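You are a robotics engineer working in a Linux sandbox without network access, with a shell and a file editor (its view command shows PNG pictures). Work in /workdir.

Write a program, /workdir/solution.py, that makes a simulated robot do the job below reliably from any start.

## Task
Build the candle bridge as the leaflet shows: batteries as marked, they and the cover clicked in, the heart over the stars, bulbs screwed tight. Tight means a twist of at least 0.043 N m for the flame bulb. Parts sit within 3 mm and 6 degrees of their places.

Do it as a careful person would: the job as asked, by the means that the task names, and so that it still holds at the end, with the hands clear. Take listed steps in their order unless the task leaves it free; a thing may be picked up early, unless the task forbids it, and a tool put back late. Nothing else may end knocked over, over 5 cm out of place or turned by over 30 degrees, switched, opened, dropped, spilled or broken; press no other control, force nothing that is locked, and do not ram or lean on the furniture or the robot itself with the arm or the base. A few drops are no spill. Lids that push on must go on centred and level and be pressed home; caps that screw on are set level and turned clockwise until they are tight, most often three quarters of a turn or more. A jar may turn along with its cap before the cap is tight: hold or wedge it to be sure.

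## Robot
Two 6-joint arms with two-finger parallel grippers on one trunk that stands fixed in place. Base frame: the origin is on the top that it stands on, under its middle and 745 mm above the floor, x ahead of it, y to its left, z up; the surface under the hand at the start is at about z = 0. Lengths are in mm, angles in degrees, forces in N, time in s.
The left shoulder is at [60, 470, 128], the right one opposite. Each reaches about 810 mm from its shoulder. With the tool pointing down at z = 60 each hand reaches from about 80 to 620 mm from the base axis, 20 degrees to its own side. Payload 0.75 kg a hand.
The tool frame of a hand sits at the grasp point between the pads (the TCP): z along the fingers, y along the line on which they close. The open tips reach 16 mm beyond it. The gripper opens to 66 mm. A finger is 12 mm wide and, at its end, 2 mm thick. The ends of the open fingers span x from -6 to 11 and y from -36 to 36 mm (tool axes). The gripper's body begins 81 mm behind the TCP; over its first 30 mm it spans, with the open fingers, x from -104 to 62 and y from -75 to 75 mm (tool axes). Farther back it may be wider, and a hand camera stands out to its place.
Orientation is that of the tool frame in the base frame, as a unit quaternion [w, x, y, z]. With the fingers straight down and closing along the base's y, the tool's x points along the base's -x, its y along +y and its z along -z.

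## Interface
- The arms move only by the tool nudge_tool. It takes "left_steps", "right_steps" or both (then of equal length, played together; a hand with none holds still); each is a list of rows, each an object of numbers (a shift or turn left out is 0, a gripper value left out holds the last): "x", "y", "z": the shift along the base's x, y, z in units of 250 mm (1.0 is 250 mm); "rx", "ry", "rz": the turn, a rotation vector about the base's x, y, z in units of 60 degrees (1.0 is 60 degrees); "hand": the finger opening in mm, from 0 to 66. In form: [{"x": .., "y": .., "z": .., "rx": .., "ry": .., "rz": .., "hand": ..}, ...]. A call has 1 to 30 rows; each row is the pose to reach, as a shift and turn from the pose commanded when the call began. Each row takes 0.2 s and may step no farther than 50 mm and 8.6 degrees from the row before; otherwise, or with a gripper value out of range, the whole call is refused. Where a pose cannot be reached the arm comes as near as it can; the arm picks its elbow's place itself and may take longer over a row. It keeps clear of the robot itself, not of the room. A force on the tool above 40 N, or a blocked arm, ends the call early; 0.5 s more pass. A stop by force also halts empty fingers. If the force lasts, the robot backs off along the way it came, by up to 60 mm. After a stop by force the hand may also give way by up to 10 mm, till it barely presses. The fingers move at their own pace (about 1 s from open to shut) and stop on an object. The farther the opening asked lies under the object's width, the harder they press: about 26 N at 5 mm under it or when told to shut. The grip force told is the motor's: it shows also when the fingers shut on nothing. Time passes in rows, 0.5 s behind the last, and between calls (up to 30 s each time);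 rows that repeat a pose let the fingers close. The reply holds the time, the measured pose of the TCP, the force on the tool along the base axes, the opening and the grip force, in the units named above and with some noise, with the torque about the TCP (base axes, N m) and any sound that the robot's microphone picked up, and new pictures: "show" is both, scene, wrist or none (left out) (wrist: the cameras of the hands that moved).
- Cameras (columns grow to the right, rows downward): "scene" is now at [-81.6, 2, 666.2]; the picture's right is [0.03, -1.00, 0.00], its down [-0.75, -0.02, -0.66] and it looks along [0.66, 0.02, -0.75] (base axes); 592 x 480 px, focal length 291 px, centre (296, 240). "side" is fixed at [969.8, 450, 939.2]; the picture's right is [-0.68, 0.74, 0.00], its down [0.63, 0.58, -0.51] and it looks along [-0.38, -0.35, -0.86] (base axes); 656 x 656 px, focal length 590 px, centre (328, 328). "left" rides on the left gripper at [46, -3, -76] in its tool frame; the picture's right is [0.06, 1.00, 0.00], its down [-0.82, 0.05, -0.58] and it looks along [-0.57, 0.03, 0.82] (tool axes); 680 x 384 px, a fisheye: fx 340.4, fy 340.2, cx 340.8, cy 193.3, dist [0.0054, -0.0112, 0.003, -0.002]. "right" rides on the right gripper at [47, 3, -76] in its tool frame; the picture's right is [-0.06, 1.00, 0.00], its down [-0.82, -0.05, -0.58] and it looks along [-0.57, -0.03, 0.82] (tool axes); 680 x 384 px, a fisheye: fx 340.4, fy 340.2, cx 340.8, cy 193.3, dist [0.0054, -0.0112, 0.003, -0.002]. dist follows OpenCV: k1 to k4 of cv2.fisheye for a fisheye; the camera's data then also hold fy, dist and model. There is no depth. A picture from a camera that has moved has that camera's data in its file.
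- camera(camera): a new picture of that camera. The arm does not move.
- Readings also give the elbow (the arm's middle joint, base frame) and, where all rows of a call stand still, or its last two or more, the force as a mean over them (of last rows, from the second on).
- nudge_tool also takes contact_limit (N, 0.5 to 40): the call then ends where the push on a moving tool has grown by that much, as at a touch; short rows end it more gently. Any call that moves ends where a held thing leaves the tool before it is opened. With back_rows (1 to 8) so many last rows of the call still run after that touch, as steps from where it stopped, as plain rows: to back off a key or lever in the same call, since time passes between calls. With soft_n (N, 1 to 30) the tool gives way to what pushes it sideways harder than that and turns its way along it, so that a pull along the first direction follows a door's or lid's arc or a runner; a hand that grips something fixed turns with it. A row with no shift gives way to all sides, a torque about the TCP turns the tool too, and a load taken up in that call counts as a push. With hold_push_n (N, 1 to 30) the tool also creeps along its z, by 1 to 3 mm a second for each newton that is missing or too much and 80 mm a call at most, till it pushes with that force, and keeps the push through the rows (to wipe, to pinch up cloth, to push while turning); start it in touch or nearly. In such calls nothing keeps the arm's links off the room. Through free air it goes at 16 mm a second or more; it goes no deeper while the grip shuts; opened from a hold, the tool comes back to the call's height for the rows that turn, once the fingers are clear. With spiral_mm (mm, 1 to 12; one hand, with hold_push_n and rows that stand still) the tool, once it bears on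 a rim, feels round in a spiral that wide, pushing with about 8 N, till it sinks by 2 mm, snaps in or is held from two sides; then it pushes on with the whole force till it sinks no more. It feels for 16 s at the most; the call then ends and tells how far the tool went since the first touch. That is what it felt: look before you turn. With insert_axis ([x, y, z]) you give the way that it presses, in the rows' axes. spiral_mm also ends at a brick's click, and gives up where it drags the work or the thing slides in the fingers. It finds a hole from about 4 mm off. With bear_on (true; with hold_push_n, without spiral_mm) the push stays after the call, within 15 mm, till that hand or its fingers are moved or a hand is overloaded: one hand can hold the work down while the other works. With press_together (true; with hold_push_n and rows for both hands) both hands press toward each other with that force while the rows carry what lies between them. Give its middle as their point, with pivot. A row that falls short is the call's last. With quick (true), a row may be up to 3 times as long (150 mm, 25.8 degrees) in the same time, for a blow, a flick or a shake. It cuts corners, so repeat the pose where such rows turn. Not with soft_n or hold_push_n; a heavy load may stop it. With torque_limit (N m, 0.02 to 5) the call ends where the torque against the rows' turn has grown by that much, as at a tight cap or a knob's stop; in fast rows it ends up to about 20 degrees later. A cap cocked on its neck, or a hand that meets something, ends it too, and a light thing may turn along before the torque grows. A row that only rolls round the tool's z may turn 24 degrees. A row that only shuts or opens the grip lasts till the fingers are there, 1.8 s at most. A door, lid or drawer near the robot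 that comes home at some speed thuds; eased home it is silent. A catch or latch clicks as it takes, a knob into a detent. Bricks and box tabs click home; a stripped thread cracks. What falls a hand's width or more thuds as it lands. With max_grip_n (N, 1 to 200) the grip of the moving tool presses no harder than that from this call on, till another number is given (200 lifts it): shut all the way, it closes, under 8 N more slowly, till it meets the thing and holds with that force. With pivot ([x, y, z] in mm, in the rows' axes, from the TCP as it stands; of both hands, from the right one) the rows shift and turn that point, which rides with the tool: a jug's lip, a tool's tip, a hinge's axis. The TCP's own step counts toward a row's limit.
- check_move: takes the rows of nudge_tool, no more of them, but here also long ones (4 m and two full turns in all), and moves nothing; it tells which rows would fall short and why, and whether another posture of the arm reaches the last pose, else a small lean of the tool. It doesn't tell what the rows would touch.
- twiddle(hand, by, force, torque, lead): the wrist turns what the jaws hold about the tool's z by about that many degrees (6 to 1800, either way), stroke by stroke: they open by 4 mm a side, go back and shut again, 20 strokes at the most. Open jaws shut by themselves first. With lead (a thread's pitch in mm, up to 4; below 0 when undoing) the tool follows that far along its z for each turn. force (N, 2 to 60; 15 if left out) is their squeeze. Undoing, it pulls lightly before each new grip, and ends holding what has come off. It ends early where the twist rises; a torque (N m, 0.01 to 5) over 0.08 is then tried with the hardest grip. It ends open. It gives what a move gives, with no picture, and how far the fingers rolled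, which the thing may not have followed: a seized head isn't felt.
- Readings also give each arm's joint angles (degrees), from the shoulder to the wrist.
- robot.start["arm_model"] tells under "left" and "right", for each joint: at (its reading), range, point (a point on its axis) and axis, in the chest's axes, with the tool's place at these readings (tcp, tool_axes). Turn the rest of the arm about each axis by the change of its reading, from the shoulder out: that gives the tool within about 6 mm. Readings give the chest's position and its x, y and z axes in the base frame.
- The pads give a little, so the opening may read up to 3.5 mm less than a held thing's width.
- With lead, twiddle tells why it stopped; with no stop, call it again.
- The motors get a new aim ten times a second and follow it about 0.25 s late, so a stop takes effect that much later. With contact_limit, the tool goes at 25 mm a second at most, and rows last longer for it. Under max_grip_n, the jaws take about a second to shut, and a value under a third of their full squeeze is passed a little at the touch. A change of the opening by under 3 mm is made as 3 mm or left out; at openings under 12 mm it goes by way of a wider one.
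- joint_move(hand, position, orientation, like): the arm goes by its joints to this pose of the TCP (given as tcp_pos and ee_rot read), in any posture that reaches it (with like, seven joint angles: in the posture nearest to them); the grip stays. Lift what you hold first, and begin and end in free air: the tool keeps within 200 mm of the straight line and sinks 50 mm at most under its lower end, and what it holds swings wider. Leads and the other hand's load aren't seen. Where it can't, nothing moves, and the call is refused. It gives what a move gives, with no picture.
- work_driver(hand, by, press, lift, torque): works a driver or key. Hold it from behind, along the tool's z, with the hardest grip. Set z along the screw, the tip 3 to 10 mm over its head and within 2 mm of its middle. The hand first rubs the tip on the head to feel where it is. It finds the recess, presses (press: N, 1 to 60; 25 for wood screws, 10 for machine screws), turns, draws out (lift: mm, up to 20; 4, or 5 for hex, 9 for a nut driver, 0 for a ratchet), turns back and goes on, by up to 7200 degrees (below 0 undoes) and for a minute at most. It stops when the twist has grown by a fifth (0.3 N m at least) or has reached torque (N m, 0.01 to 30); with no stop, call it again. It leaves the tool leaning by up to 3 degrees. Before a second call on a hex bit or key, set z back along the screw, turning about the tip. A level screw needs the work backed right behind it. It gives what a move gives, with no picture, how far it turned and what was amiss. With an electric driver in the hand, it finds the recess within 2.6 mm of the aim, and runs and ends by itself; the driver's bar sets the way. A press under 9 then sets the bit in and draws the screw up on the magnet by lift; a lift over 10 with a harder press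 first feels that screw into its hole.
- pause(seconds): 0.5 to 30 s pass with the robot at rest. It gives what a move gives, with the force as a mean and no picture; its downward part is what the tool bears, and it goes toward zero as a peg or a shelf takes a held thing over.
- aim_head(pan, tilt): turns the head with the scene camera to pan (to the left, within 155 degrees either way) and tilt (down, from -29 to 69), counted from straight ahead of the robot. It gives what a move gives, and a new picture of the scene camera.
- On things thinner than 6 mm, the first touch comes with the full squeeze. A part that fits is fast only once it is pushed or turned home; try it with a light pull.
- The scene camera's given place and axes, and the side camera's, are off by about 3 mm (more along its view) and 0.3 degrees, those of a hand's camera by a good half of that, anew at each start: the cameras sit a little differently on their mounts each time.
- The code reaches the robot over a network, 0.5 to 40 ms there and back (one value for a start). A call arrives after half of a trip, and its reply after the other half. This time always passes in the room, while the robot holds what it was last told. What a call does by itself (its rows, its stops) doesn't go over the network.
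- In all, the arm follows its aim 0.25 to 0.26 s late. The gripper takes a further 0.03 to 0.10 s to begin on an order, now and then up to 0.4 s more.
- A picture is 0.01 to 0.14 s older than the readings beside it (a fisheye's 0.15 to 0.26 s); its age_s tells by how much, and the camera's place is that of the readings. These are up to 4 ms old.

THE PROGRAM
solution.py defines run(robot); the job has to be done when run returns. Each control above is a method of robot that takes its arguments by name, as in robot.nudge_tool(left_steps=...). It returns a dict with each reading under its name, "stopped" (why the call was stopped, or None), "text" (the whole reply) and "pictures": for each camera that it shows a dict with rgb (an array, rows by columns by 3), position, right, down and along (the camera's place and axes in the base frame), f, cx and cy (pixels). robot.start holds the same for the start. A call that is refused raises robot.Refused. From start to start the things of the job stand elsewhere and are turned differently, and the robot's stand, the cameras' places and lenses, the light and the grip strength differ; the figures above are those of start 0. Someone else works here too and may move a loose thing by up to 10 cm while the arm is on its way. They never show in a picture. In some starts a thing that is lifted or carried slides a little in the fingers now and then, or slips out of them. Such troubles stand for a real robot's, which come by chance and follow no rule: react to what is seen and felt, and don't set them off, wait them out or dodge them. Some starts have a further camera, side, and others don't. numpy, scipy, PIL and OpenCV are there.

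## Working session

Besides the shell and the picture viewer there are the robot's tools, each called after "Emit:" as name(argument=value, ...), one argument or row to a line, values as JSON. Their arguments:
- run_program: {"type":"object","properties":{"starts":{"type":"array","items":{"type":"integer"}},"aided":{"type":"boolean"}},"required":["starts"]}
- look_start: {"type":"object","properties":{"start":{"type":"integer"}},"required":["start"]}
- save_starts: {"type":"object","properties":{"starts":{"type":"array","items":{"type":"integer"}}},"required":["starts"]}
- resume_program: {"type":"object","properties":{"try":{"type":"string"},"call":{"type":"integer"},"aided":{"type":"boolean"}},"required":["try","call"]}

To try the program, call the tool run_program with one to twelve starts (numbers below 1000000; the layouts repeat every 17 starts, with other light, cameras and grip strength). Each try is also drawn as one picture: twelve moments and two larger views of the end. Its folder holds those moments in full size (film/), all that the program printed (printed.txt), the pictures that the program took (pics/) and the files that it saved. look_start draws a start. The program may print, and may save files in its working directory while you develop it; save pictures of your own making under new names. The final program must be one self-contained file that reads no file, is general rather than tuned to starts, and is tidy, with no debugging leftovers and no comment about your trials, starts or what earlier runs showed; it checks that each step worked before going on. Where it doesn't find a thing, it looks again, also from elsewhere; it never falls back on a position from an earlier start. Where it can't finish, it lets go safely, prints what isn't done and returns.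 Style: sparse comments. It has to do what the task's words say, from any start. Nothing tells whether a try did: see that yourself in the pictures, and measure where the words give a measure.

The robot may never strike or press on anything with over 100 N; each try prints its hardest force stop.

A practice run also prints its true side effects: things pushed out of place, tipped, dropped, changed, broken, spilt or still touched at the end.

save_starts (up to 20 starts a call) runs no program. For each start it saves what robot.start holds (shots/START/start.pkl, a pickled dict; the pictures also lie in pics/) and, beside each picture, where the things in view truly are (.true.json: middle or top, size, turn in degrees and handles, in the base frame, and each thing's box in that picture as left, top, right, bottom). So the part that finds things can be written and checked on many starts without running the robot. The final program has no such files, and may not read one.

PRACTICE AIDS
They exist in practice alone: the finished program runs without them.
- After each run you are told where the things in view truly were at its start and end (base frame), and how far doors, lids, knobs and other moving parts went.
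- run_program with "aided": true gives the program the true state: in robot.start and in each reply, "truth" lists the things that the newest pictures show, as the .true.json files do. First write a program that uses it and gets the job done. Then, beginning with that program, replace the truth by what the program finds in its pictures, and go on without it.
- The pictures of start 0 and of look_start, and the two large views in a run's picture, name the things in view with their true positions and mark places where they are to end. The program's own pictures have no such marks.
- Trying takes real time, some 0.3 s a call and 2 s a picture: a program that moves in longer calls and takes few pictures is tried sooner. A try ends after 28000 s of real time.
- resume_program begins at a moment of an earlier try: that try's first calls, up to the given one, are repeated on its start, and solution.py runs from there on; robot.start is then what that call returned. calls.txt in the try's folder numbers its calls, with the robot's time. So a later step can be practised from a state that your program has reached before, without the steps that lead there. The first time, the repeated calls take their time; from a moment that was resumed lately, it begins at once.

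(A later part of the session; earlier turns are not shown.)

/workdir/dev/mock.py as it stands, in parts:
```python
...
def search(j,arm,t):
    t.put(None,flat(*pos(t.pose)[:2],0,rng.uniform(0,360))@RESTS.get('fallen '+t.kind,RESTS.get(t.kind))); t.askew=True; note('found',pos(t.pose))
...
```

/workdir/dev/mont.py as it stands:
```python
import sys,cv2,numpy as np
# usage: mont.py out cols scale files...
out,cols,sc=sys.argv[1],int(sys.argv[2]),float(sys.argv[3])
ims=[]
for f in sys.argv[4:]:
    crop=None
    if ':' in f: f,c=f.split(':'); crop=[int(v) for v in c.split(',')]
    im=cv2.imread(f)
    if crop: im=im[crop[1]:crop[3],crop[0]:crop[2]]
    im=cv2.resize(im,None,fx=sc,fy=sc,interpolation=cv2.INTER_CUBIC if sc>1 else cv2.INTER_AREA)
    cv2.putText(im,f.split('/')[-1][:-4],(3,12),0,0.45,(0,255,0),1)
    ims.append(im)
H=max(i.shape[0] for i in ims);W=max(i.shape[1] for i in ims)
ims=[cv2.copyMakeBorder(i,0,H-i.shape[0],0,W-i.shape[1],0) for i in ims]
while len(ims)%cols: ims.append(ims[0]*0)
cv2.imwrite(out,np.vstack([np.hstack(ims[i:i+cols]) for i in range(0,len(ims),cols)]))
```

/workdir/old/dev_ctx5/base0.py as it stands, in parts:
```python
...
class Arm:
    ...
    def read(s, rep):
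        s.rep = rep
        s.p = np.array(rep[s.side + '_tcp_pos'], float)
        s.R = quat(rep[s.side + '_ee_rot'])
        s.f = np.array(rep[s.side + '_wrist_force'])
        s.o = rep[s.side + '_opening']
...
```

```bash
cd /workdir && awk '$1>=176 && $1<=300' runs/038_start69/notes.txt | grep -v "^STEP" | cut -c1-230 | head -150
```

```text
176 bear 4 r [333.4 112.6  45.1] F [1.2 3.  5.4] tq -0.02 open 24.6 held [333.2 116.   33.2]  
177 bear 8 r [331.9 111.2  42. ] F [0.4 1.8 9.2] tq -0.03 open 24.5 held [331.7 114.5  30.1]  
178 bear 12 r [333.4 110.   38.6] F [ 2.7  3.8 14.9] tq 0.05 open 24.5 held [333.1 113.3  26.6]  
179 bear 16 r [333.5 109.8  38.2] F [ 6.  10.6 22.7] tq -0.10 open 24.6 held [333.2 113.2  26.3]  
180 bear 20 r [333.5 109.8  38.1] F [ 3.9  6.3 24. ] tq 0.02 open 24.6 held [333.2 113.2  26.1]  
181 bear 24 r [333.6 109.7  37.8] F [ 0.4 -0.4 26.1] tq -0.10 open 24.8 held [333.3 113.1  25.9]  
182 bear 28 r [333.7 109.5  36.2] F [ 3.3  5.4 31.7] tq -0.09 open 24.6 held [333.3 112.8  24.3]  
184 fingers 29 r [332.5 110.2  36.6] F [ 8.4 16.9  2.2] tq -0.09 open 27.7   
185 glide<go<fit_cell miss [-0.1 -0.9 -2.5] r [333.3  89.8  74.6] F [ 9.3 18.4 -1.9] tq -0.00 open 28.6   
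185 choose tamp<fit_cell 28
186 travel<tamp<fit_cell miss [-0.7 -0.6 -0.5] r [332.9 111.8  80.6] F [ -7.4 -14.9  -0.6] tq 0.05 open 28.6   
187 fingers 12 r [333.2 112.3  80.7] F [-2.9 -5.5  0.8] tq -0.00 open 11.7   
188 glide<go<tamp miss [ 0.8 -0.7 -0.7] r [334.4 111.8  64.3] F [0.8 2.6 4. ] tq 0.03 open 11.7   
192 settle True [ 0.4  0.1 -1.8  0.1  0.  -0.2] r [334.1 112.5  61.2] F [ 7.1 13.7  0.6] tq -0.06 open 11.7   
193 glide<tamp<fit_cell miss [-1.5  3.3  6.1] r [332.2 115.8  57.1] F [-0.8  0.5  6.6] tq -0.01 open 11.8   
194 bear 4 r [331.5 115.3  57.2] F [2.9 6.7 7.1] tq -0.01 open 12.0   
195 bear 8 r [330.9 115.1  57. ] F [ 0.5  1.9 10.5] tq -0.08 open 12.0   
196 bear 12 r [330.8 115.1  57.1] F [-2.2 -2.9 13.3] tq -0.02 open 12.0   
197 bear 16 r [330.9 114.8  56.9] F [-0.6 -0.5 16.8] tq -0.03 open 12.2   
198 bear 20 r [330.9 114.6  56.8] F [ 5.   9.8 23.3] tq -0.15 open 12.2   
199 bear 24 r [330.9 114.5  56.8] F [ 3.7  8.5 26.5] tq -0.15 open 12.2   
200 bear 28 r [330.9 114.4  56.8] F [ 6.  13.  31.6] tq -0.12 open 12.2   
202 glide<go<tamp miss [ 0.1 -1.1 -2.8] r [333.7 111.4  78.3] F [ 0.8  1.9 -6.2] tq -0.00 open 11.7   
202 choose tamp<fit_cell 32
203 travel<tamp<fit_cell miss [-0.8 -0.5 -1.7] r [332.7 124.7  79.1] F [0.2 0.2 3.5] tq 0.02 open 11.7   
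204 fingers 12 r [332.7 124.7  78.9] F [-1.7 -3.4  2.6] tq 0.03 open 11.7   
205 glide<go<tamp miss [ 0.3 -0.8 -0.8] r [333.7 124.4  64. ] F [1.2 2.9 4. ] tq 0.05 open 11.7   
208 settle True [ 0.2 -0.6 -0.9 -0.1 -0.  -0.1] r [333.6 124.6  61.9] F [11.2 22.1 -1.4] tq 0.05 open 11.7   
209 glide<tamp<fit_cell miss [-0.6 -0.1 -0.6] r [332.8 125.1  50.3] F [-0.3 -1.   3.5] tq -0.02 open 11.7   
210 bear 4 r [332.3 125.5  49.3] F [-1.9 -2.5  6.4] tq -0.03 open 11.8   
211 bear 8 r [332.2 126.2  49. ] F [ 0.8  1.8 11.5] tq -0.04 open 11.8   
212 bear 12 r [332.3 127.1  48.7] F [-1.3 -2.1 14.1] tq -0.09 open 12.0   
213 bear 16 r [329.  123.6  35.5] F [ 0.5  2.5 12.6] tq -0.06 open 13.3   
214 bear 20 r [329.2 124.1  34.6] F [ 0.7  2.  26. ] tq -0.13 open 13.6   
215 bear 24 r [329.3 124.2  34.5] F [ 5.   7.3 32. ] tq -0.27 open 13.8   
216 bear 28 r [329.1 124.1  34.6] F [ 3.1  6.  35.5] tq -0.20 open 13.8   
218 STOPPED stopped in row 8 (right hand): the held thing left the tool; the commanded pose is now the measured one [-0.3, -1.1, -0.9]
219 glide<go<tamp miss [ 1.1 -1.2 -5.5] r [334.5 124.   75.4] F [-0.8 -1.4 -1.7] tq -0.05 open 12.3  stopped in row 8 (right hand): the held thing left the tool; the commanded pose is now the measured one 
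219 TROUBLE go<tamp<fit_cell<drops the right arm was stopped on its way
221 fingers 30.6 r [334.1 123.6  75.4] F [-2.4 -4.7 -2. ] tq 0.04 open 30.2   
223 glide<withdraw<recover miss [-0.3 -0.1 -2.2] r [333.9 123.6  97.3] F [ 0.8  1.3 -6.1] tq -0.01 open 30.2   
223 choose tamp<fit_cell 28
224 travel<tamp<fit_cell miss [-0.9 -0.7  0.9] r [332.8 111.8  82. ] F [4.1 8.  2.3] tq -0.03 open 30.2   
225 fingers 12 r [333.3 110.8  81.5] F [1.6 3.2 0.7] tq 0.01 open 12.3   
226 glide<go<tamp miss [ 1.   2.9 10.8] r [334.6 115.4  75.9] F [ 2.   4.5 10.2] tq -0.10 open 12.5   
236 settle False [ 0.4  2.3 12.7  1.1 -0.5  0. ] r [334.  114.8  75.8] F [-3.6 -6.6 13. ] tq -0.08 open 12.5   
237 glide<tamp<fit_cell miss [ 0.3  7.8 24.3] r [334.  120.3  75.4] F [-1.   0.1 14.9] tq -0.07 open 12.5   
238 bear 4 r [334.9 111.7  75.9] F [-1.1 -3.   8. ] tq -0.06 open 12.5   
239 bear 8 r [334.9 112.   75.8] F [ 3.2  5.6 13.9] tq -0.01 open 12.5   
240 bear 12 r [334.8 111.6  75.8] F [ 4.4  7.4 18.6] tq -0.18 open 12.5   
241 bear 16 r [334.8 111.4  75.7] F [ 3.7  6.2 22.8] tq -0.14 open 12.5   
242 bear 20 r [334.5 111.1  75.6] F [ 6.6 10.7 27.4] tq -0.12 open 12.5   
243 bear 24 r [334.5 111.   75.6] F [ 2.4  3.  30.2] tq -0.06 open 12.5   
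244 STOPPED stopped in row 5 (right hand): the force on the tool passed its limit at 40 N (the readings are from after the stop); the commanded pose is now the measured one [1.8, 5.1, 1.9]
245 bear 28 r [334.9 110.9  75.7] F [0.  0.  0.2] tq -0.06 open 12.3  stopped in row 5 (right hand): the force on the tool passed its limit at 40 N (the readings are from after the stop); the commanded pose is now the measured one
247 glide<go<tamp miss [0.6 0.9 0.9] r [334.3 113.4  82. ] F [4.9 8.9 0.5] tq -0.07 open 12.3   
247 choose tamp<fit_cell 32
248 travel<tamp<fit_cell miss [ 0.3 -1.  -0.5] r [333.7 124.2  80.3] F [1.  2.2 3.9] tq 0.03 open 12.3   
249 fingers 12 r [333.6 124.2  79.5] F [1.  1.8 3.7] tq 0.02 open 12.3   
250 glide<go<tamp miss [-0.6  1.4  4.1] r [332.9 126.6  69. ] F [2.1 4.4 6.2] tq -0.01 open 12.5   
260 settle False [-1.4  2.6  5.   0.7 -0.3  0.3] r [332.  127.8  67.9] F [ 5.6 13.8  5.3] tq -0.10 open 12.5   
261 glide<tamp<fit_cell miss [-3.4  7.2 15.8] r [330.  132.4  66.6] F [ 2.8  8.2 11.7] tq -0.07 open 12.6   
262 bear 4 r [323.3 128.9  65.5] F [-5.5 -8.6  6.4] tq -0.10 open 12.6   
263 bear 8 r [323.2 129.6  65.2] F [-0.5  2.1 11.8] tq -0.16 open 12.6   
264 bear 12 r [320.3 130.2  64.6] F [-4.6 -4.3 15.3] tq -0.11 open 13.0   
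265 bear 16 r [315.9 131.7  62.6] F [ 0.9  8.3 21.5] tq -0.13 open 13.3   
266 bear 20 r [323.  123.1  41.6] F [-2.  -1.5 13.9] tq -0.08 open 13.0   
267 bear 24 r [326.1 126.4  36.4] F [-0.3  1.8 24.9] tq -0.07 open 12.6   
268 STOPPED stopped in row 4 (right hand): the force on the tool passed its limit at 40 N (the readings are from after the stop); the commanded pose is now the measured one [-0.3, -0.9, -1.1]
269 bear 28 r [326.2 126.7  36.2] F [ 1.3  3.2 -0.5] tq -0.05 open 12.5  stopped in row 4 (right hand): the force on the tool passed its limit at 40 N (the readings are from after the stop); the commanded pose is now the measured 
271 glide<go<tamp miss [ 0.3 -1.  -2.6] r [333.8 124.2  78.3] F [ 1.   3.1 -6.1] tq 0.11 open 12.3   
271 choose tamp<fit_cell 24
272 travel<tamp<fit_cell miss [ 1.2 -0.4 -0.4] r [335.   99.4  80.7] F [1.9 3.  3.8] tq 0.01 open 12.3   
273 fingers 12 r [335.   99.3  80.3] F [1.4 2.1 3.9] tq 0.04 open 12.3   
274 glide<go<tamp miss [-0.2  0.9  2.5] r [333.7 100.7  67.6] F [1.6 3.7 5.4] tq -0.02 open 12.3   
284 settle False [-1.7  1.3  2.4  0.2 -0.1  0.5] r [332.1 101.1  65.5] F [-3.8 -4.   2.3] tq -0.05 open 12.6   
285 glide<tamp<fit_cell miss [-0.8  5.2 11.1] r [333.1 105.   62.3] F [ 2.3  6.5 10.1] tq -0.05 open 12.8   
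286 bear 4 r [331.6 103.5  63.7] F [-2.3 -3.2  5.9] tq 0.01 open 12.6   
287 bear 8 r [331.5 103.6  63.3] F [ 4.4 10.1 10.4] tq -0.11 open 12.8   
288 bear 12 r [331.7 104.3  62.9] F [ 4.8 10.7 13.7] tq -0.05 open 13.1   
289 bear 16 r [327.8 105.6  62.4] F [ 2.1  7.2 15.4] tq 0.11 open 12.8   
290 bear 20 r [326.4 105.9  62.3] F [ 6.  15.4 22.8] tq 0.03 open 13.0   
291 bear 24 r [326.8 106.1  61.5] F [ 9.2 21.3 27. ] tq -0.10 open 13.0   
292 bear 28 r [326.3 106.   61.4] F [ 2.8  9.6 27.8] tq 0.07 open 13.1   
294 glide<go<tamp miss [ 0.4 -1.3 -2.1] r [334.3  98.5  79.1] F [ 1.6  3.3 -5.3] tq 0.00 open 12.3   
295    fit 137 fit<sight<need 88/148 wk 0.49 moved [-0.6 -1.4 -0.  -0.   0.   0. ] cam [ 0.   0.   0.8  0.  -0.   0. ]
295    fit 138 fit<offset<fit_cell 13/61 wk 0.19 moved [-1.7 -0.2 -1.7 -0.1 -0.  -0. ]
295    fit 139 fit<offset<fit_cell 13/61 wk 0.19 moved [ -0.2   0.  -38.3  -0.1  -0.   -0. ]
295 OFFSET battery None
295 TROUBLE fit_cell<drops<<module> the battery did not click in
297 fingers 30.6 r [335.4  98.5  84.5] F [-0.4 -0.4 -5.3] tq 0.07 open 30.2   
300 travel<park<search miss [-0.4 -0.1  0.1] r [ 309.6 -507.7  300.1] F [ 7.9 -0.4  4.6] tq 0.07 open 30.2   
```

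```bash
cd /workdir && cat dev/mock.py
```

```text
"""Kinematic dry run: perfect arms, fits that return their prior.  mock.py layouts [-v] [-p dx]"""
import sys; sys.path.insert(0,'/workdir/dev')
import tools; from tools import *
G=vars(tools); np.set_printoptions(precision=0)
L=pickle.load(open('/workdir/tmp/layouts.pkl','rb')); START=pickle.load(open('/workdir/shots/0/start.pkl','rb'))
V='-v' in sys.argv; DX=float(sys.argv[sys.argv.index('-p')+1]) if '-p' in sys.argv else 0
SEED=int(sys.argv[sys.argv.index('-s')+1]) if '-s' in sys.argv else 0
def who(k=2,n=2):
    f=sys._getframe(k); o=[]
    while f and len(o)<n:
        if f.f_code.co_name not in('<lambda>','fit','<listcomp>','<genexpr>'): o.append(f.f_code.co_name)
        f=f.f_back
    return '<'.join(o)
class Robot:
    start=START
    class Refused(Exception): pass
    def camera(s,camera): return {'pictures':START['pictures']}
    def aim_head(s,**k): return {'pictures':START['pictures']}
S={}
def note(*a): S['notes'].append(' '.join(map(str,a)))
def finit(s,view,shape,pose,slack,camera=True,search=True):
    s.view,s.shape,s.prior,s.slack=view,shape,pose,slack; s.doubt=view.doubt if camera else np.zeros((6,0)); s.k=s.doubt.shape[1]
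    s.basis=np.c_[-lever(pos(pose)-pos(view.pose))@s.doubt,slack]; s.z=np.zeros(s.basis.shape[1]); s.information=np.eye(len(s.z))
    s.seen=len(s._edges(s.z)[0]); s.matched=int(.8*s.seen); s.share=s.weakest=.8; s.camera,s.pose=view.pose,pose
    w=who(2,2)
    if 'check_thread' in w and S.pop('shift',0): s.pose=up(pose,7); S['turn']=0; note('OUT')
    if V or s.seen<25: note('seen',w,s.seen)
Fit.__init__=finit
G['contrast']=lambda v,m,T,a,b:(note('hidden',who()) if min(v.clear(carry(inv(v.pose)@T,p)).mean() for p in(a,b))<.9 else None,1.)[1]
def put(a,T): a.q=a.joints_for(T); a.command=T
def follow(a,poses):
    job=S['job']; S['rows']+=len(poses)+5
    if not all(a.reaches(T,-5) for T in poses): note('UNREACH',who(2,3),max(a.stretch(T) for T in poses).__round__(),a.joints_for(poses[-1]))
    w=who(2,3)
    if w.startswith('travel'):
        c=job.clearance(a,poses)
        if a.held and a.held.kind in('cover','arch','battery'): note(a.held.kind+' z',max(T[2,3] for T in poses).round(),'c',c.min().round())
        if V or c.min()<3 or 'face' in w and c[-1]<25: note('clear',w,'%.0f end %.0f'%(c.min(),c[-1]),*(['stretch %.0f'%a.stretch(poses[-1]),a.joints_for(poses[-1])] if V else []))
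    put(a,poses[-1]); return True
def fingers(a,o,**k):
    if o==0:
        f=sys._getframe(1).f_locals; o=f.get('width',19.4)-1
    a.opening=o
def bear(a,T,force,rows=3):
    if force>=8: a.snapped=True
    return True
def roll(a,x):
    a.q=a.q+np.r_[0,0,0,0,0,x]; S['rows']+=5+abs(x)/8
    if abs(a.q[5])>174: note('ROLL LIMIT',a.q[5].round())
    if a.opening<21:
        S['turn']+=x
        if '-o' in sys.argv and not S.get('out'): S['out']=1; S['shift']=1
Arm.follow=follow; Arm.settle=lambda a,T,*x,**k:put(a,T); Arm.fingers=fingers; Arm.bear=bear; Arm.roll=roll; Arm.rest=lambda a:None
Arm.find_fingertips=lambda a:None; Arm.twist=property(lambda a:.14 if S['turn']>1080 else .035)
def spot(j,kind,shape,view=None):
    old=[t for t in j.things if t.kind==kind]
    return old[0].pose if old else shifted(S['L'][{'plinth':'P','left tray':'L','right tray':'R','leaflet':'F'}[kind]],(DX*(kind=='plinth'),0,0))
Hands.spot=spot
def search(j,arm,t):
    t.put(None,flat(*pos(t.pose)[:2],0,rng.uniform(0,360))@RESTS.get('fallen '+t.kind,RESTS.get(t.kind))); t.askew=True; note('found',pos(t.pose))
Hands.search=search
_choose=Bench.choose
def choose(j,arm,*a,**k):
    r=_choose(j,arm,*a,**k); w=who(2,1)
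    if w not in('overlook','peer'): note(w[:6],list(r.keywords.values()) if isinstance(r,partial) else (pos(r) if np.ndim(r)==2 else r))
    return r
Bench.choose=choose
_stroke=Job.stroke
def stroke(j,arm,length,free):
    if free>=THREAD-181: note(arm.side,'stroke',round(length),'tilt',round(180-lean_of(arm.pose)))
    return _stroke(j,arm,length,free)
Job.stroke=stroke
for n in map(int,sys.argv[1].split(',')):
    rng=np.random.default_rng(n+100*SEED); S.update(L=L[n],rows=0,notes=[],turn=0); job=S['job']=Job(Robot()); print('=== layout',n); t0=time.time(); line_=''
    for a in job.arms: a.errors[:6]=rng.normal(size=6)*[1,.6,.8,2,1.5,1.5]; a.covariance*=.01
    for name,step in job.steps():
        S['notes']=[]; S['turn']=0; S['out']=0
        if '-f' in sys.argv and name.split()[0] in('battery','sleeve','bulb'):
            kind,i=name.split(); t=job.cells[int(i)-1] if kind=='battery' else job.parts[kind][int(i)-1]
            while True:
                p=pos(t.pose)+(pos(job.plinth.pose)-pos(t.pose))*rng.uniform(0,1)+rng.normal(size=3)*30
                T=flat(*p[:2],job.ground(t,p),rng.uniform(0,360))@RESTS[kind if kind=='battery' else 'fallen '+kind]
                pts=carry(T,np.vstack(t.shape.corners))
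                if job.obstacles(job.left,[t],pts,50).gap(pts).min()>0 and p[0]>340: break
            t.put(None,T); t.askew=True; note('FELL',p[:2])
        if '-q' in sys.argv and name.startswith(('tight','last')): continue
        ok=job.attempt(name,step,3)
        if not ok and '-f' in sys.argv:
            note('FAILED'); ok=True; t.put(job.arch,at(POSTS[int(i)-1],0,STEPS[int(i)-1]+(3 if kind=='sleeve' else 64))) if kind!='battery' else t.put(job.plinth,at(z=21)); job.left.held=None
        if V: print(name,':','\n    '.join(S['notes']))
        elif S['notes']: line_+=' | '+name.replace('tightening bulb','screw').replace('battery','cell')+': '+'; '.join(S['notes']).replace('dress ','')
        if not ok: line_+=' FAILED '+name; break
    job.finish(); print(line_,'| %.0f s, cpu %.0f'%(S['rows']*.2,time.time()-t0))
```

```bash
cd /workdir && awk '$1>=147 && $1<=177' runs/038_start69/notes.txt | grep -v "^STEP" | grep -v "recognise" | cut -c1-200; grep -n "fit 13[0-9] " runs/038_start69/notes.txt | cut -c1-150
```

```text
147 FOUND battery [525.9 -80.6  12.1] x [ 0.  1. -0.] z [0. 0. 1.]
147 choose overlook<locate [91.8 20.   0. ]
148 travel<overlook<locate miss [ 1.6  0.2 -0.1] r [ 528.7 -120.6  108.2] F [-13.3  -8.7  -2.4] tq 0.01 open 65.9   
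149    fit 131 fit<sight<need 66/66 wk 0.90 moved [-0.4  1.5 -2.6  2.  -0.1  0.2] cam [ 0.  -0.1  0.1 -0.  -0.  -0. ]
149 CONTRAST take_cell<fit_cell 0.95
149 choose posture<take_cell {'spin': 0, 'tilt': 26}
150 travel<grasp<take_cell miss [-0.4 -0.6 -1.2] r [524.2 -99.5  53.3] F [2.3 0.9 3.7] tq 0.05 open 65.9   
151    fit 132 fit<sight<need 60/64 wk 0.76 moved [-0.2 -0.   1.1  0.9 -0.  -0.1] cam [ 0.1  0.  -0.  -0.  -0.   0. ]
152 fingers 42 r [523.7 -99.2  51.3] F [3.7 2.4 3.4] tq 0.02 open 41.9   
155 settle True [ 0.5  0.1  2.8  0.2 -0.3  0.1] r [524.8 -99.6  58.1] F [-3.7 -2.1  1.1] tq -0.02 open 41.9   
156 glide<go<grasp miss [ 0.3 -0.2 -0.2] r [525.3 -85.5  27.6] F [-12.3  -8.8   1.5] tq 0.05 open 41.9   
158 settle True [-0.   0.2 -0.6 -0.2 -0.1  0.1] r [525.  -83.3  23.6] F [12.5  8.6 -1.8] tq -0.07 open 41.9   
159 fingers 0 r [524.8 -83.4  23.6] F [12.1  8.6 -1. ] tq 0.05 open 24.6   
160 glide<go<take_cell miss [-0.2  1.  -1.1] r [524.6 -82.4  57.5] F [ 3.4  2.9 -6.3] tq -0.02 open 24.6 held [524.7 -78.2  44.5]  
161 travel<fit_cell<drops miss [ 1.3  2.5 -0.1] r [333.4 102.6  90.4] F [4.3 7.3 2.2] tq -0.04 open 24.6 held [333.5 106.6  77.3]  
162    fit 133 inspect<fit_cell<drops 33/42 wk 0.63 moved [-0.1 -0.5  1.2 -0.2 -0.2 -1. ]
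162    fit 134 fit<sight<need 68/68 wk 0.82 moved [ 1.5 -0.1 -0.  -0.  -0.  -0.3] cam [-0.  -0.   1.6  0.1  0.2 -0.1]
163 glide<go<fit_cell miss [-0.3 -0.3  0.1] r [333.6 110.5  68.7] F [ -8.3 -17.4  -0.7] tq 0.04 open 24.6 held [333.4 113.9  56.8]  
164    fit 135 inspect<fit_cell<drops 33/42 wk 0.64 moved [-0.  -0.  -0.   0.4  0.   0. ]
164    fit 136 fit<sight<need 73/73 wk 0.63 moved [-0.  0.  0.  0. -0.  0.] cam [ 0.1 -0.  -0.3  0.   0.2 -0. ]
174 settle False [-1.  -2.3 -1.8 -0.6  0.3 -0. ] r [332.9 108.7  60.9] F [-0.9 -1.6 -1.8] tq -0.05 open 24.6 held [332.5 111.9  48.9]  
175 glide<fit_cell<drops miss [-0.2  1.4  7.8] r [333.7 112.4  46.5] F [ 0.1 -0.1  8.4] tq -0.08 open 24.6 held [333.5 115.8  34.6]  
176 bear 4 r [333.4 112.6  45.1] F [1.2 3.  5.4] tq -0.02 open 24.6 held [333.2 116.   33.2]  
177 bear 8 r [331.9 111.2  42. ] F [0.4 1.8 9.2] tq -0.03 open 24.5 held [331.7 114.5  30.1]  
259:147    fit 130 recognise<search<searching 21/53 wk 0.27 moved [-6.  17.6  0.8 12.   2.4 -0.1]
263:149    fit 131 fit<sight<need 66/66 wk 0.90 moved [-0.4  1.5 -2.6  2.  -0.1  0.2] cam [ 0.  -0.1  0.1 -0.  -0.  -0. ]
267:151    fit 132 fit<sight<need 60/64 wk 0.76 moved [-0.2 -0.   1.1  0.9 -0.  -0.1] cam [ 0.1  0.  -0.  -0.  -0.   0. ]
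275:162    fit 133 inspect<fit_cell<drops 33/42 wk 0.63 moved [-0.1 -0.5  1.2 -0.2 -0.2 -1. ]
276:162    fit 134 fit<sight<need 68/68 wk 0.82 moved [ 1.5 -0.1 -0.  -0.  -0.  -0.3] cam [-0.  -0.   1.6  0.1  0.2 -0.1]
278:164    fit 135 inspect<fit_cell<drops 33/42 wk 0.64 moved [-0.  -0.  -0.   0.4  0.   0. ]
279:164    fit 136 fit<sight<need 73/73 wk 0.63 moved [-0.  0.  0.  0. -0.  0.] cam [ 0.1 -0.  -0.3  0.   0.2 -0. ]
368:295    fit 137 fit<sight<need 88/148 wk 0.49 moved [-0.6 -1.4 -0.  -0.   0.   0. ] cam [ 0.   0.   0.8  0.  -0.   0. ]
369:295    fit 138 fit<offset<fit_cell 13/61 wk 0.19 moved [-1.7 -0.2 -1.7 -0.1 -0.  -0. ]
370:295    fit 139 fit<offset<fit_cell 13/61 wk 0.19 moved [ -0.2   0.  -38.3  -0.1  -0.   -0. ]
```

```bash
cd /workdir && python3 dev/mont.py tmp/a.png 2 0.6 runs/038_start69/fit132.jpg runs/038_start69/fit135.jpg runs/038_start69/fit136.jpg runs/038_start69/fit137.jpg; for f in runs/03[0-8]_start*/notes.txt; do grep -H -E "settle False" $f | cut -c1-150; done | awk -F: '{print $1}' | sort | uniq -c | sort -rn | head -20; grep -h -E "settle" runs/03[148]_start*/notes.txt | awk '{print $3}' | sort | uniq -c
```

```text
     33 runs/034_start59/notes.txt
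     28 runs/031_start37/notes.txt
     27 runs/034_start55/notes.txt
     26 runs/034_start53/notes.txt
     25 runs/031_start45/notes.txt
     25 runs/031_start36/notes.txt
     25 runs/030_start19/notes.txt
     24 runs/031_start41/notes.txt
     24 runs/031_start39/notes.txt
     24 runs/031_start35/notes.txt
     24 runs/030_start23/notes.txt
     23 runs/034_start58/notes.txt
     23 runs/030_start25/notes.txt
     22 runs/030_start26/notes.txt
     22 runs/030_start21/notes.txt
     21 runs/034_start56/notes.txt
     21 runs/032_start4/notes.txt
     21 runs/031_start48/notes.txt
     21 runs/031_start47/notes.txt
     21 runs/031_start34/notes.txt
    620 False
   2024 True
```

View /workdir/tmp/a.png

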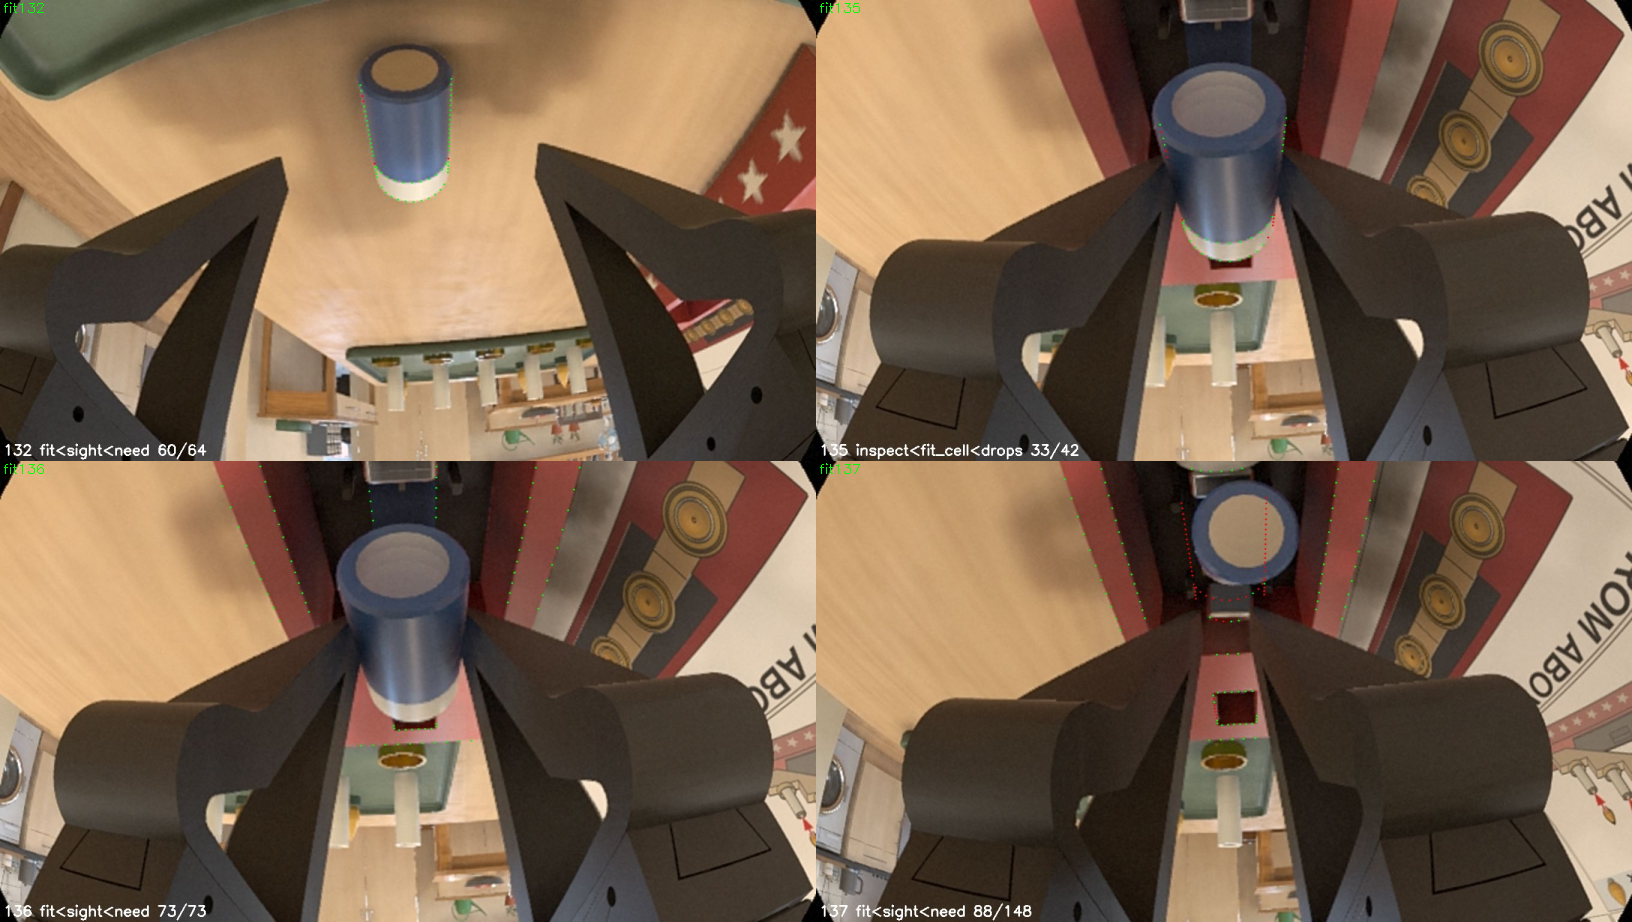

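```bash
cd /workdir && cat > tmp/cells.py <<'E'
import glob,re,numpy as np
rows=[]
for f in sorted(glob.glob('runs/03[01348]_start*/notes.txt')):
    L=open(f).read().split('\n'); step=None
    for i,l in enumerate(L):
        if l.startswith('STEP'): step=l[5:]
        if re.match(r'\d+ glide<fit_cell',l):
            miss=[float(x) for x in re.search(r'miss \[(.*?)\]',l).group(1).split()]
            z=float(re.search(r'held \[(.*?)\]',l).group(1).split()[2])
            st=L[i-1].split()[2]; sm=re.search(r'\[(.*?)\]',L[i-1]).group(1).split()[:3]
            zs=[];snap=None;tamp=0
            for m in L[i+1:]:
                if m.startswith('STEP') or 'TROUBLE' in m: break
                if 'HEARD' in m and snap is None: snap=len(zs)+1 if not tamp else -tamp
                if 'choose tamp' in m: tamp+=1
                if ' bear ' in m and 'held' in m: zs.append(float(re.search(r'held \[(.*?)\]',m).group(1).split()[2]))
            rows.append((f[5:16],step[-1],st,sm,miss,z,zs,snap,tamp))
print(len(rows))
import collections
print(collections.Counter((r[1],r[8]) for r in rows))
for k in '123':
    z=np.array([r[5] for r in rows if r[1]==k and r[8]==0]); print(k,np.percentile(z,[0,10,50,90,100]))
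for r in rows:
    if r[8] or r[5]>32.5 or r[7] is None: print(r)
E
python3 tmp/cells.py
```

```text
166
Counter({('2', 0): 57, ('1', 0): 54, ('3', 0): 42, ('3', 1): 10, ('3', 3): 1, ('3', 2): 1, ('2', 1): 1})
1 [26.8  29.23 30.2  30.6  31.5 ]
2 [26.9  29.3  30.   30.78 31.4 ]
3 [27.2  29.01 30.05 30.6  31.1 ]
('030_start31', '3', 'True', ['-0.3', '-0.1', '-0.2'], [1.3, -1.1, 2.7], 29.8, [28.0, 24.0, 23.8], -1, 1)
('033_start12', '3', 'True', ['-0.2', '-0.2', '-1.3'], [-0.5, 1.1, 2.7], 29.6, [28.6, 25.0, 24.8], -1, 1)
('033_start4/', '3', 'True', ['-0.2', '0.3', '0.6'], [-1.1, 0.6, 2.2], 29.1, [28.7, 23.8, 22.9], -1, 1)
('033_start9/', '3', 'True', ['-0.3', '-0.', '0.3'], [1.4, -1.1, 3.2], 30.4, [27.7, 24.9, 24.0], -1, 1)
('038_start63', '3', 'True', ['0.2', '-0.2', '1.4'], [0.5, 0.7, 2.1], 28.9, [27.9, 26.9, 26.7, 26.3, 26.2, 26.1, 25.9], -1, 1)
('038_start64', '3', 'True', ['0.', '-0.1', '-0.1'], [0.6, 1.2, 6.9], 33.9, [32.9, 26.4, 26.2, 25.8], None, 3)
('038_start65', '3', 'True', ['0.2', '-0.3', '-0.4'], [0.8, -0.3, 3.4], 30.2, [29.0, 23.6, 23.4], -1, 1)
('038_start66', '3', 'True', ['-0.3', '0.', '-1.1'], [1.1, -1.5, 2.4], 29.3, [27.9, 23.0, 22.7], -1, 1)
('038_start68', '3', 'True', ['0.4', '-0.', '0.3'], [0.7, -0.6, 3.8], 30.8, [29.3, 29.2, 25.4, 25.4], -1, 1)
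('038_start69', '3', 'False', ['-1.', '-2.3', '-1.8'], [-0.2, 1.4, 7.8], 34.6, [33.2, 30.1, 26.6, 26.3, 26.1, 25.9, 24.3], None, 2)
('038_start70', '3', 'False', ['1.3', '1.3', '3.7'], [1.2, -0.8, 1.7], 28.7, [28.5, 24.7, 23.7, 23.7], -1, 1)
('038_start74', '2', 'True', ['0.', '0.2', '1.1'], [-0.5, -0.6, 2.8], 29.6, [29.0, 25.1, 23.0, 23.0], -1, 1)
('038_start74', '3', 'True', ['0.', '0.3', '-0.6'], [0.5, -0.8, 3.4], 30.2, [29.2, 25.2, 23.9, 23.4], -1, 1)
```

```bash
cd /workdir && for d in 030_start31 033_start12 033_start4 033_start9 038_start63 038_start64 038_start65 038_start66 038_start68 038_start70 038_start74; do echo "== $d"; grep -A9 -E "glide<tamp<fit_cell" runs/$d/notes.txt | grep -E "glide<tamp|bear|HEARD|STOPPED" | sed -E 's/ tq.*//; s/glide<tamp<fit_cell//' | cut -c1-90 | awk '{printf "%s | ", $0} END {print ""}' | sed -E 's/ r \[[^]]* ([0-9.]+) *\] F \[[^]]* ([-0-9.]+) *\]/ z\1 F\2/g'; done
```

```text
== 030_start31
128  miss [0.  0.1 2.2] z53.6 F5.5 | 129 HEARD snap | 129 bear 4 z51.1 F6.3 | 
== 033_start12
257  miss [0.1 0.7 4. ] z55. F6.2 | 258 bear 4 z52.3 F5.4 | 259 bear 8 z51.8 F11. | 260 bear 12 z51.6 F18.7 | 261 bear 16 z51.5 F20.9 | 262 HEARD snap | 262 bear 20 z49.5 F24.9 | 
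== 033_start4
74  miss [-0.   0.1  5.1] z55. F7.1 | 75 bear 4 z54.9 F8.2 | 76 HEARD snap | 76 bear 8 z49.6 F8.1 | 216  miss [-0.   0.   2.2] z53.5 F6.6 | 217 bear 4 z52.8 F9.4 | 218 HEARD snap | 218 bear 8 z50.2 F11.4 | 
== 033_start9
272  miss [-0.4  0.7  2.1] z53.5 F6.1 | 273 HEARD snap | 273 bear 4 z51.7 F5.3 | 
== 038_start63
225  miss [-1.4  1.5  3.3] z54.1 F5.6 | 226 bear 4 z52.8 F6.5 | 227 HEARD snap | 227 bear 8 z49.4 F9.9 | 
== 038_start64
199  miss [-1.5  3.2  8. ] z59.2 F7.7 | 200 bear 4 z59.1 F5.7 | 201 bear 8 z58.9 F10.5 | 202 bear 12 z58.9 F13.8 | 203 bear 16 z58.8 F18.4 | 204 bear 20 z58.7 F22. | 205 bear 24 z58.7 F26.9 | 206 bear 28 z58.7 F33.1 | 213  miss [-1.4  0.7  2.6] z53.7 F5.1 | 214 bear 4 z53.2 F7.8 | 215 bear 8 z53. F9.9 | 216 bear 12 z52.9 F13.8 | 217 bear 16 z52.9 F17. | 218 bear 20 z52.8 F22.3 | 219 bear 24 z52.8 F26.2 | 220 bear 28 z52.7 F33.7 | 236  miss [-1.3  5.8 12.3] z63.6 F12.5 | 237 bear 4 z64.9 F6.3 | 238 bear 8 z65.1 F12.8 | 239 bear 12 z64.9 F14.4 | 240 bear 16 z64.8 F18.4 | 241 bear 20 z64.8 F21.3 | 242 bear 24 z64.5 F23.2 | 243 bear 28 z64.3 F27.4 | 
== 038_start65
196  miss [ 0.9 -0.5  2.3] z53.5 F6.2 | 197 HEARD snap | 197 bear 4 z50.2 F5.7 | 
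== 038_start66
199  miss [ 0.5 -0.5  1. ] z52.2 F5.5 | 200 HEARD snap | 200 bear 4 z51.7 F7.6 | 
== 038_start68
275  miss [-0.2  0.3  3.6] z55. F8.3 | 276 HEARD snap | 276 bear 4 z51.1 F4.5 | 
== 038_start70
262  miss [-0.8  1.7  1.3] z52.6 F4.7 | 263 HEARD snap | 263 bear 4 z50.6 F9.9 | 
== 038_start74
167  miss [ 0.1 -0.1  1.8] z52.8 F5.9 | 168 HEARD snap | 168 bear 4 z49.6 F4.6 | 270  miss [-0.6  0.   1.5] z52.6 F5.4 | 271 bear 4 z52.2 F8.7 | 272 HEARD snap | 272 bear 8 z49.7 F11.4 | 
```

```bash
cd /workdir && awk '$1>=221 && $1<=256' runs/038_start67/notes.txt | grep -v "^STEP" | awk '!/recognise/ || ($0 ~ /fit/ && split($5,a,"/") && a[1]/a[2]>.55)' | cut -c1-200
```

```text
221 fingers 0 r [326.8  93.9  90.1] F [ 6.  10.8  0.9] tq 0.02 open 0.0 held [326.9  97.1  74.9]  
221 TROUBLE dropping<follow<travel<fit_cell the thing slipped out
223 fingers 30.6 r [325.9  92.9  90.2] F [ 0.   0.2 -1.2] tq -0.01 open 30.9   
227    fit 188 recognise<search<searching 28/44 wk 0.49 moved [-1.1  9.3 -3.5  0.1 -0.   5.2]
227    fit 192 recognise<search<searching 22/34 wk 0.52 moved [ -2.4   2.1  -2.   -4.7 -11.1  16.3]
227    fit 196 recognise<search<searching 28/43 wk 0.53 moved [-4.8 -0.3 -1.9 -1.6  0.2 10. ]
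227    fit 197 recognise<search<searching 22/36 wk 0.43 moved [-5.   4.7 -1.8  1.9 -0.2  0.1]
227    fit 198 recognise<search<searching 42/42 wk 0.84 moved [ -7.1 -44.9  22.7   5.1  -9.5  12.5]
227    fit 199 recognise<search<searching 23/30 wk 0.36 moved [-5.1 -0.3 -0.6 -1.8 -8.1 13.5]
227    fit 200 recognise<search<searching 24/33 wk 0.42 moved [-4.7 -7.7 -2.5  2.6 -0.6 -0.1]
227    fit 202 recognise<search<searching 16/16 wk 0.50 moved [-4.3 -0.1 -0.5 -1.5  0.2 10.7]
227    fit 203 recognise<search<searching 26/28 wk 0.84 moved [-4.1  0.5 -1.7  1.  -0.1 10.6]
227    fit 204 recognise<search<searching 22/35 wk 0.55 moved [-4.1  1.8 -1.8 -0.1  0.6  0.8]
227    fit 205 recognise<search<searching 10/17 wk 0.50 moved [ 1.8  1.5 -1.2 -5.2 -0.9  2.5]
227    fit 206 recognise<search<searching 10/17 wk 0.49 moved [-2.1  1.1 -0.8 -2.4 -1.9  3.3]
227    fit 207 recognise<search<searching 16/27 wk 0.45 moved [-4.5 -8.8  2.6  0.7  0.4  0.7]
227    fit 208 recognise<search<searching 21/31 wk 0.32 moved [ -4.1  -2.4  -0.5   0.9 -10.9  -0.2]
227    fit 209 recognise<search<searching 8/14 wk 0.33 moved [ 8.1 -2.5  1.9  0.3  0.  -6.3]
227    fit 210 recognise<search<searching 27/45 wk 0.48 moved [ -5.8 -14.8   5.2   1.8   0.2  -7.5]
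227    fit 211 recognise<search<searching 38/62 wk 0.58 moved [ -5.2 -24.3   4.3  13.8  -5.8  -8.6]
227    fit 212 recognise<search<searching 34/34 wk 0.89 moved [ -6.6 -24.9  12.5   5.4   0.6   0.3]
227    fit 213 recognise<search<searching 39/39 wk 0.63 moved [ -7.  -24.5  13.    3.   -0.9   2.2]
230 fingers 66.0 r [296.5 -23.3 126.1] F [ -6.5 -13.3  -3.1] tq 0.03 open 66.0   
231    fit 222 recognise<search<searching 19/26 wk 0.54 moved [-8.4 -2.3 -0.2  1.7 -2.5  0.1]
233    fit 223 recognise<search<searching 41/43 wk 0.88 moved [ 1.6 11.8 -2.  -0.7  0.1  9.5]
233    fit 224 recognise<search<searching 26/26 wk 0.90 moved [ 1.7 -0.8 -3.  -1.3  0.2  9.6]
233    fit 225 recognise<search<searching 22/38 wk 0.31 moved [ 0.7  5.4  1.6  1.8 -2.1 -2.6]
233    fit 226 recognise<search<searching 16/24 wk 0.48 moved [-11.2  -0.   -0.2  -0.1  -4.6   6.6]
233    fit 227 recognise<search<searching 15/25 wk 0.44 moved [ 1.  -0.   0.2 -2.5 -9.4 13.6]
233    fit 228 recognise<search<searching 25/30 wk 0.51 moved [ 1.4  0.1 -1.6  5.3 -2.5 -1.9]
233    fit 229 recognise<search<searching 16/28 wk 0.25 moved [-11.2  -0.1  -0.3   0.   -1.8   0. ]
235    fit 235 recognise<search<searching 32/42 wk 0.71 moved [17.7 13.5 10.7  4.6 12.3 13.1]
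235 FOUND battery [343.7  50.2  39.7] x [-0.4 -0.4  0.8] z [0.7 0.4 0.6]
235 choose overlook<locate [90.2 12.   0. ]
236 travel<overlook<locate miss [-0.2 -1.1 -2.9] r [344.   21.8 148.2] F [10.1 17.   2.2] tq -0.02 open 66.0   
237    fit 237 fit<sight<need 15/53 wk 0.22 moved [ 3.  -0.6 -0.6  2.7 -2.2  0.1] cam [-0.2  0.1  0.  -0.   0.   0. ]
237 TROUBLE need<locate<take_cell<fit_cell the battery is not where it was
239 choose overlook<locate [61.1 16.   0. ]
240 travel<overlook<locate miss [-0.7  0.7 -1.8] r [341.3  40.9 148. ] F [11.5 20.8  3.4] tq -0.01 open 66.0   
241    fit 238 fit<sight<locate 37/42 wk 0.74 moved [ 3.7  1.7  1.6 -1.5  7.4  3.2] cam [-0.2 -0.  -0.1 -0.  -0.  -0. ]
241 CONTRAST take_cell<fit_cell -0.13
241 TROUBLE take_cell<fit_cell<drops<<module> the battery lies the other way round
244 travel<park<search miss [-1.6  0.7  1.4] r [ 308.4 -506.9  301.4] F [ 8.2 -0.7  5. ] tq -0.06 open 66.0   
245    fit 239 spot<search<searching 466/540 wk 0.85 moved [ 0.3 -0.3  0.   0.   0.  -0.5]
245 FOUND plinth [306.3  55.7   0. ] x [-0.  1.  0.] z [0. 0. 1.]
245 choose overlook<locate [55.8 12.   0. ]
246 travel<overlook<locate miss [-0.7  0.9  1.9] r [334.9  35.3 145. ] F [-4.5 -8.2 -0. ] tq -0.04 open 66.0   
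247    fit 240 fit<sight<locate 42/42 wk 0.93 moved [-0.5  8.7  3.5  1.7 -2.  -0.4] cam [ 0.1 -0.3 -0.1 -0.1  0.  -0. ]
247 CONTRAST take_cell<fit_cell -0.01
247 TROUBLE take_cell<fit_cell<drops<<module> the battery lies the other way round
249 choose overlook<locate [61.5 20.   0. ]
250 travel<overlook<locate miss [ 1.2 -1.  -1.3] r [341.9  45.3 152. ] F [10.4 19.8  2.7] tq 0.03 open 66.0   
251    fit 241 fit<sight<locate 37/42 wk 0.74 moved [ 0.9 -8.1 -2.8 -1.9  1.6  0.1] cam [-0.1  0.3  0.1  0.  -0.  -0. ]
251 CONTRAST take_cell<fit_cell -0.10
251 TROUBLE take_cell<fit_cell<drops<<module> the battery lies the other way round
253 choose overlook<locate [54.7 12.   0. ]
254 travel<overlook<locate miss [-1.4 -0.   0.4] r [333.8  34.9 143.9] F [ -9.2 -17.5  -5. ] tq 0.00 open 66.0   
255    fit 242 fit<sight<locate 42/42 wk 0.93 moved [-0.7  8.1  3.2  2.2 -1.8 -0.1] cam [ 0.1 -0.2 -0.1 -0.   0.  -0. ]
255 CONTRAST take_cell<fit_cell 0.01
255 TROUBLE choose<posture<take_cell<fit_cell the right arm finds no posture for it
255 TROUBLE choose<relay<take_cell<fit_cell the right arm finds no posture for it
255 TROUBLE choose<relay<take_cell<fit_cell the right arm finds no posture for it
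255 TROUBLE choose<relay<take_cell<fit_cell the left arm finds no posture for it
255 choose relay<take_cell {'spin': 90, 'tilt': 0, 'lean': 0, 'shift': 0}
255 TROUBLE relay<take_cell<fit_cell<drops the battery lies where no hand gets at it
```

```bash
cd /workdir/runs/038_start67 && python3 ../../dev/mont.py ../../tmp/a.png 2 0.55 fit198.jpg fit212.jpg fit223.jpg fit235.jpg fit238.jpg fit240.jpg
```

```text
(no output)
```

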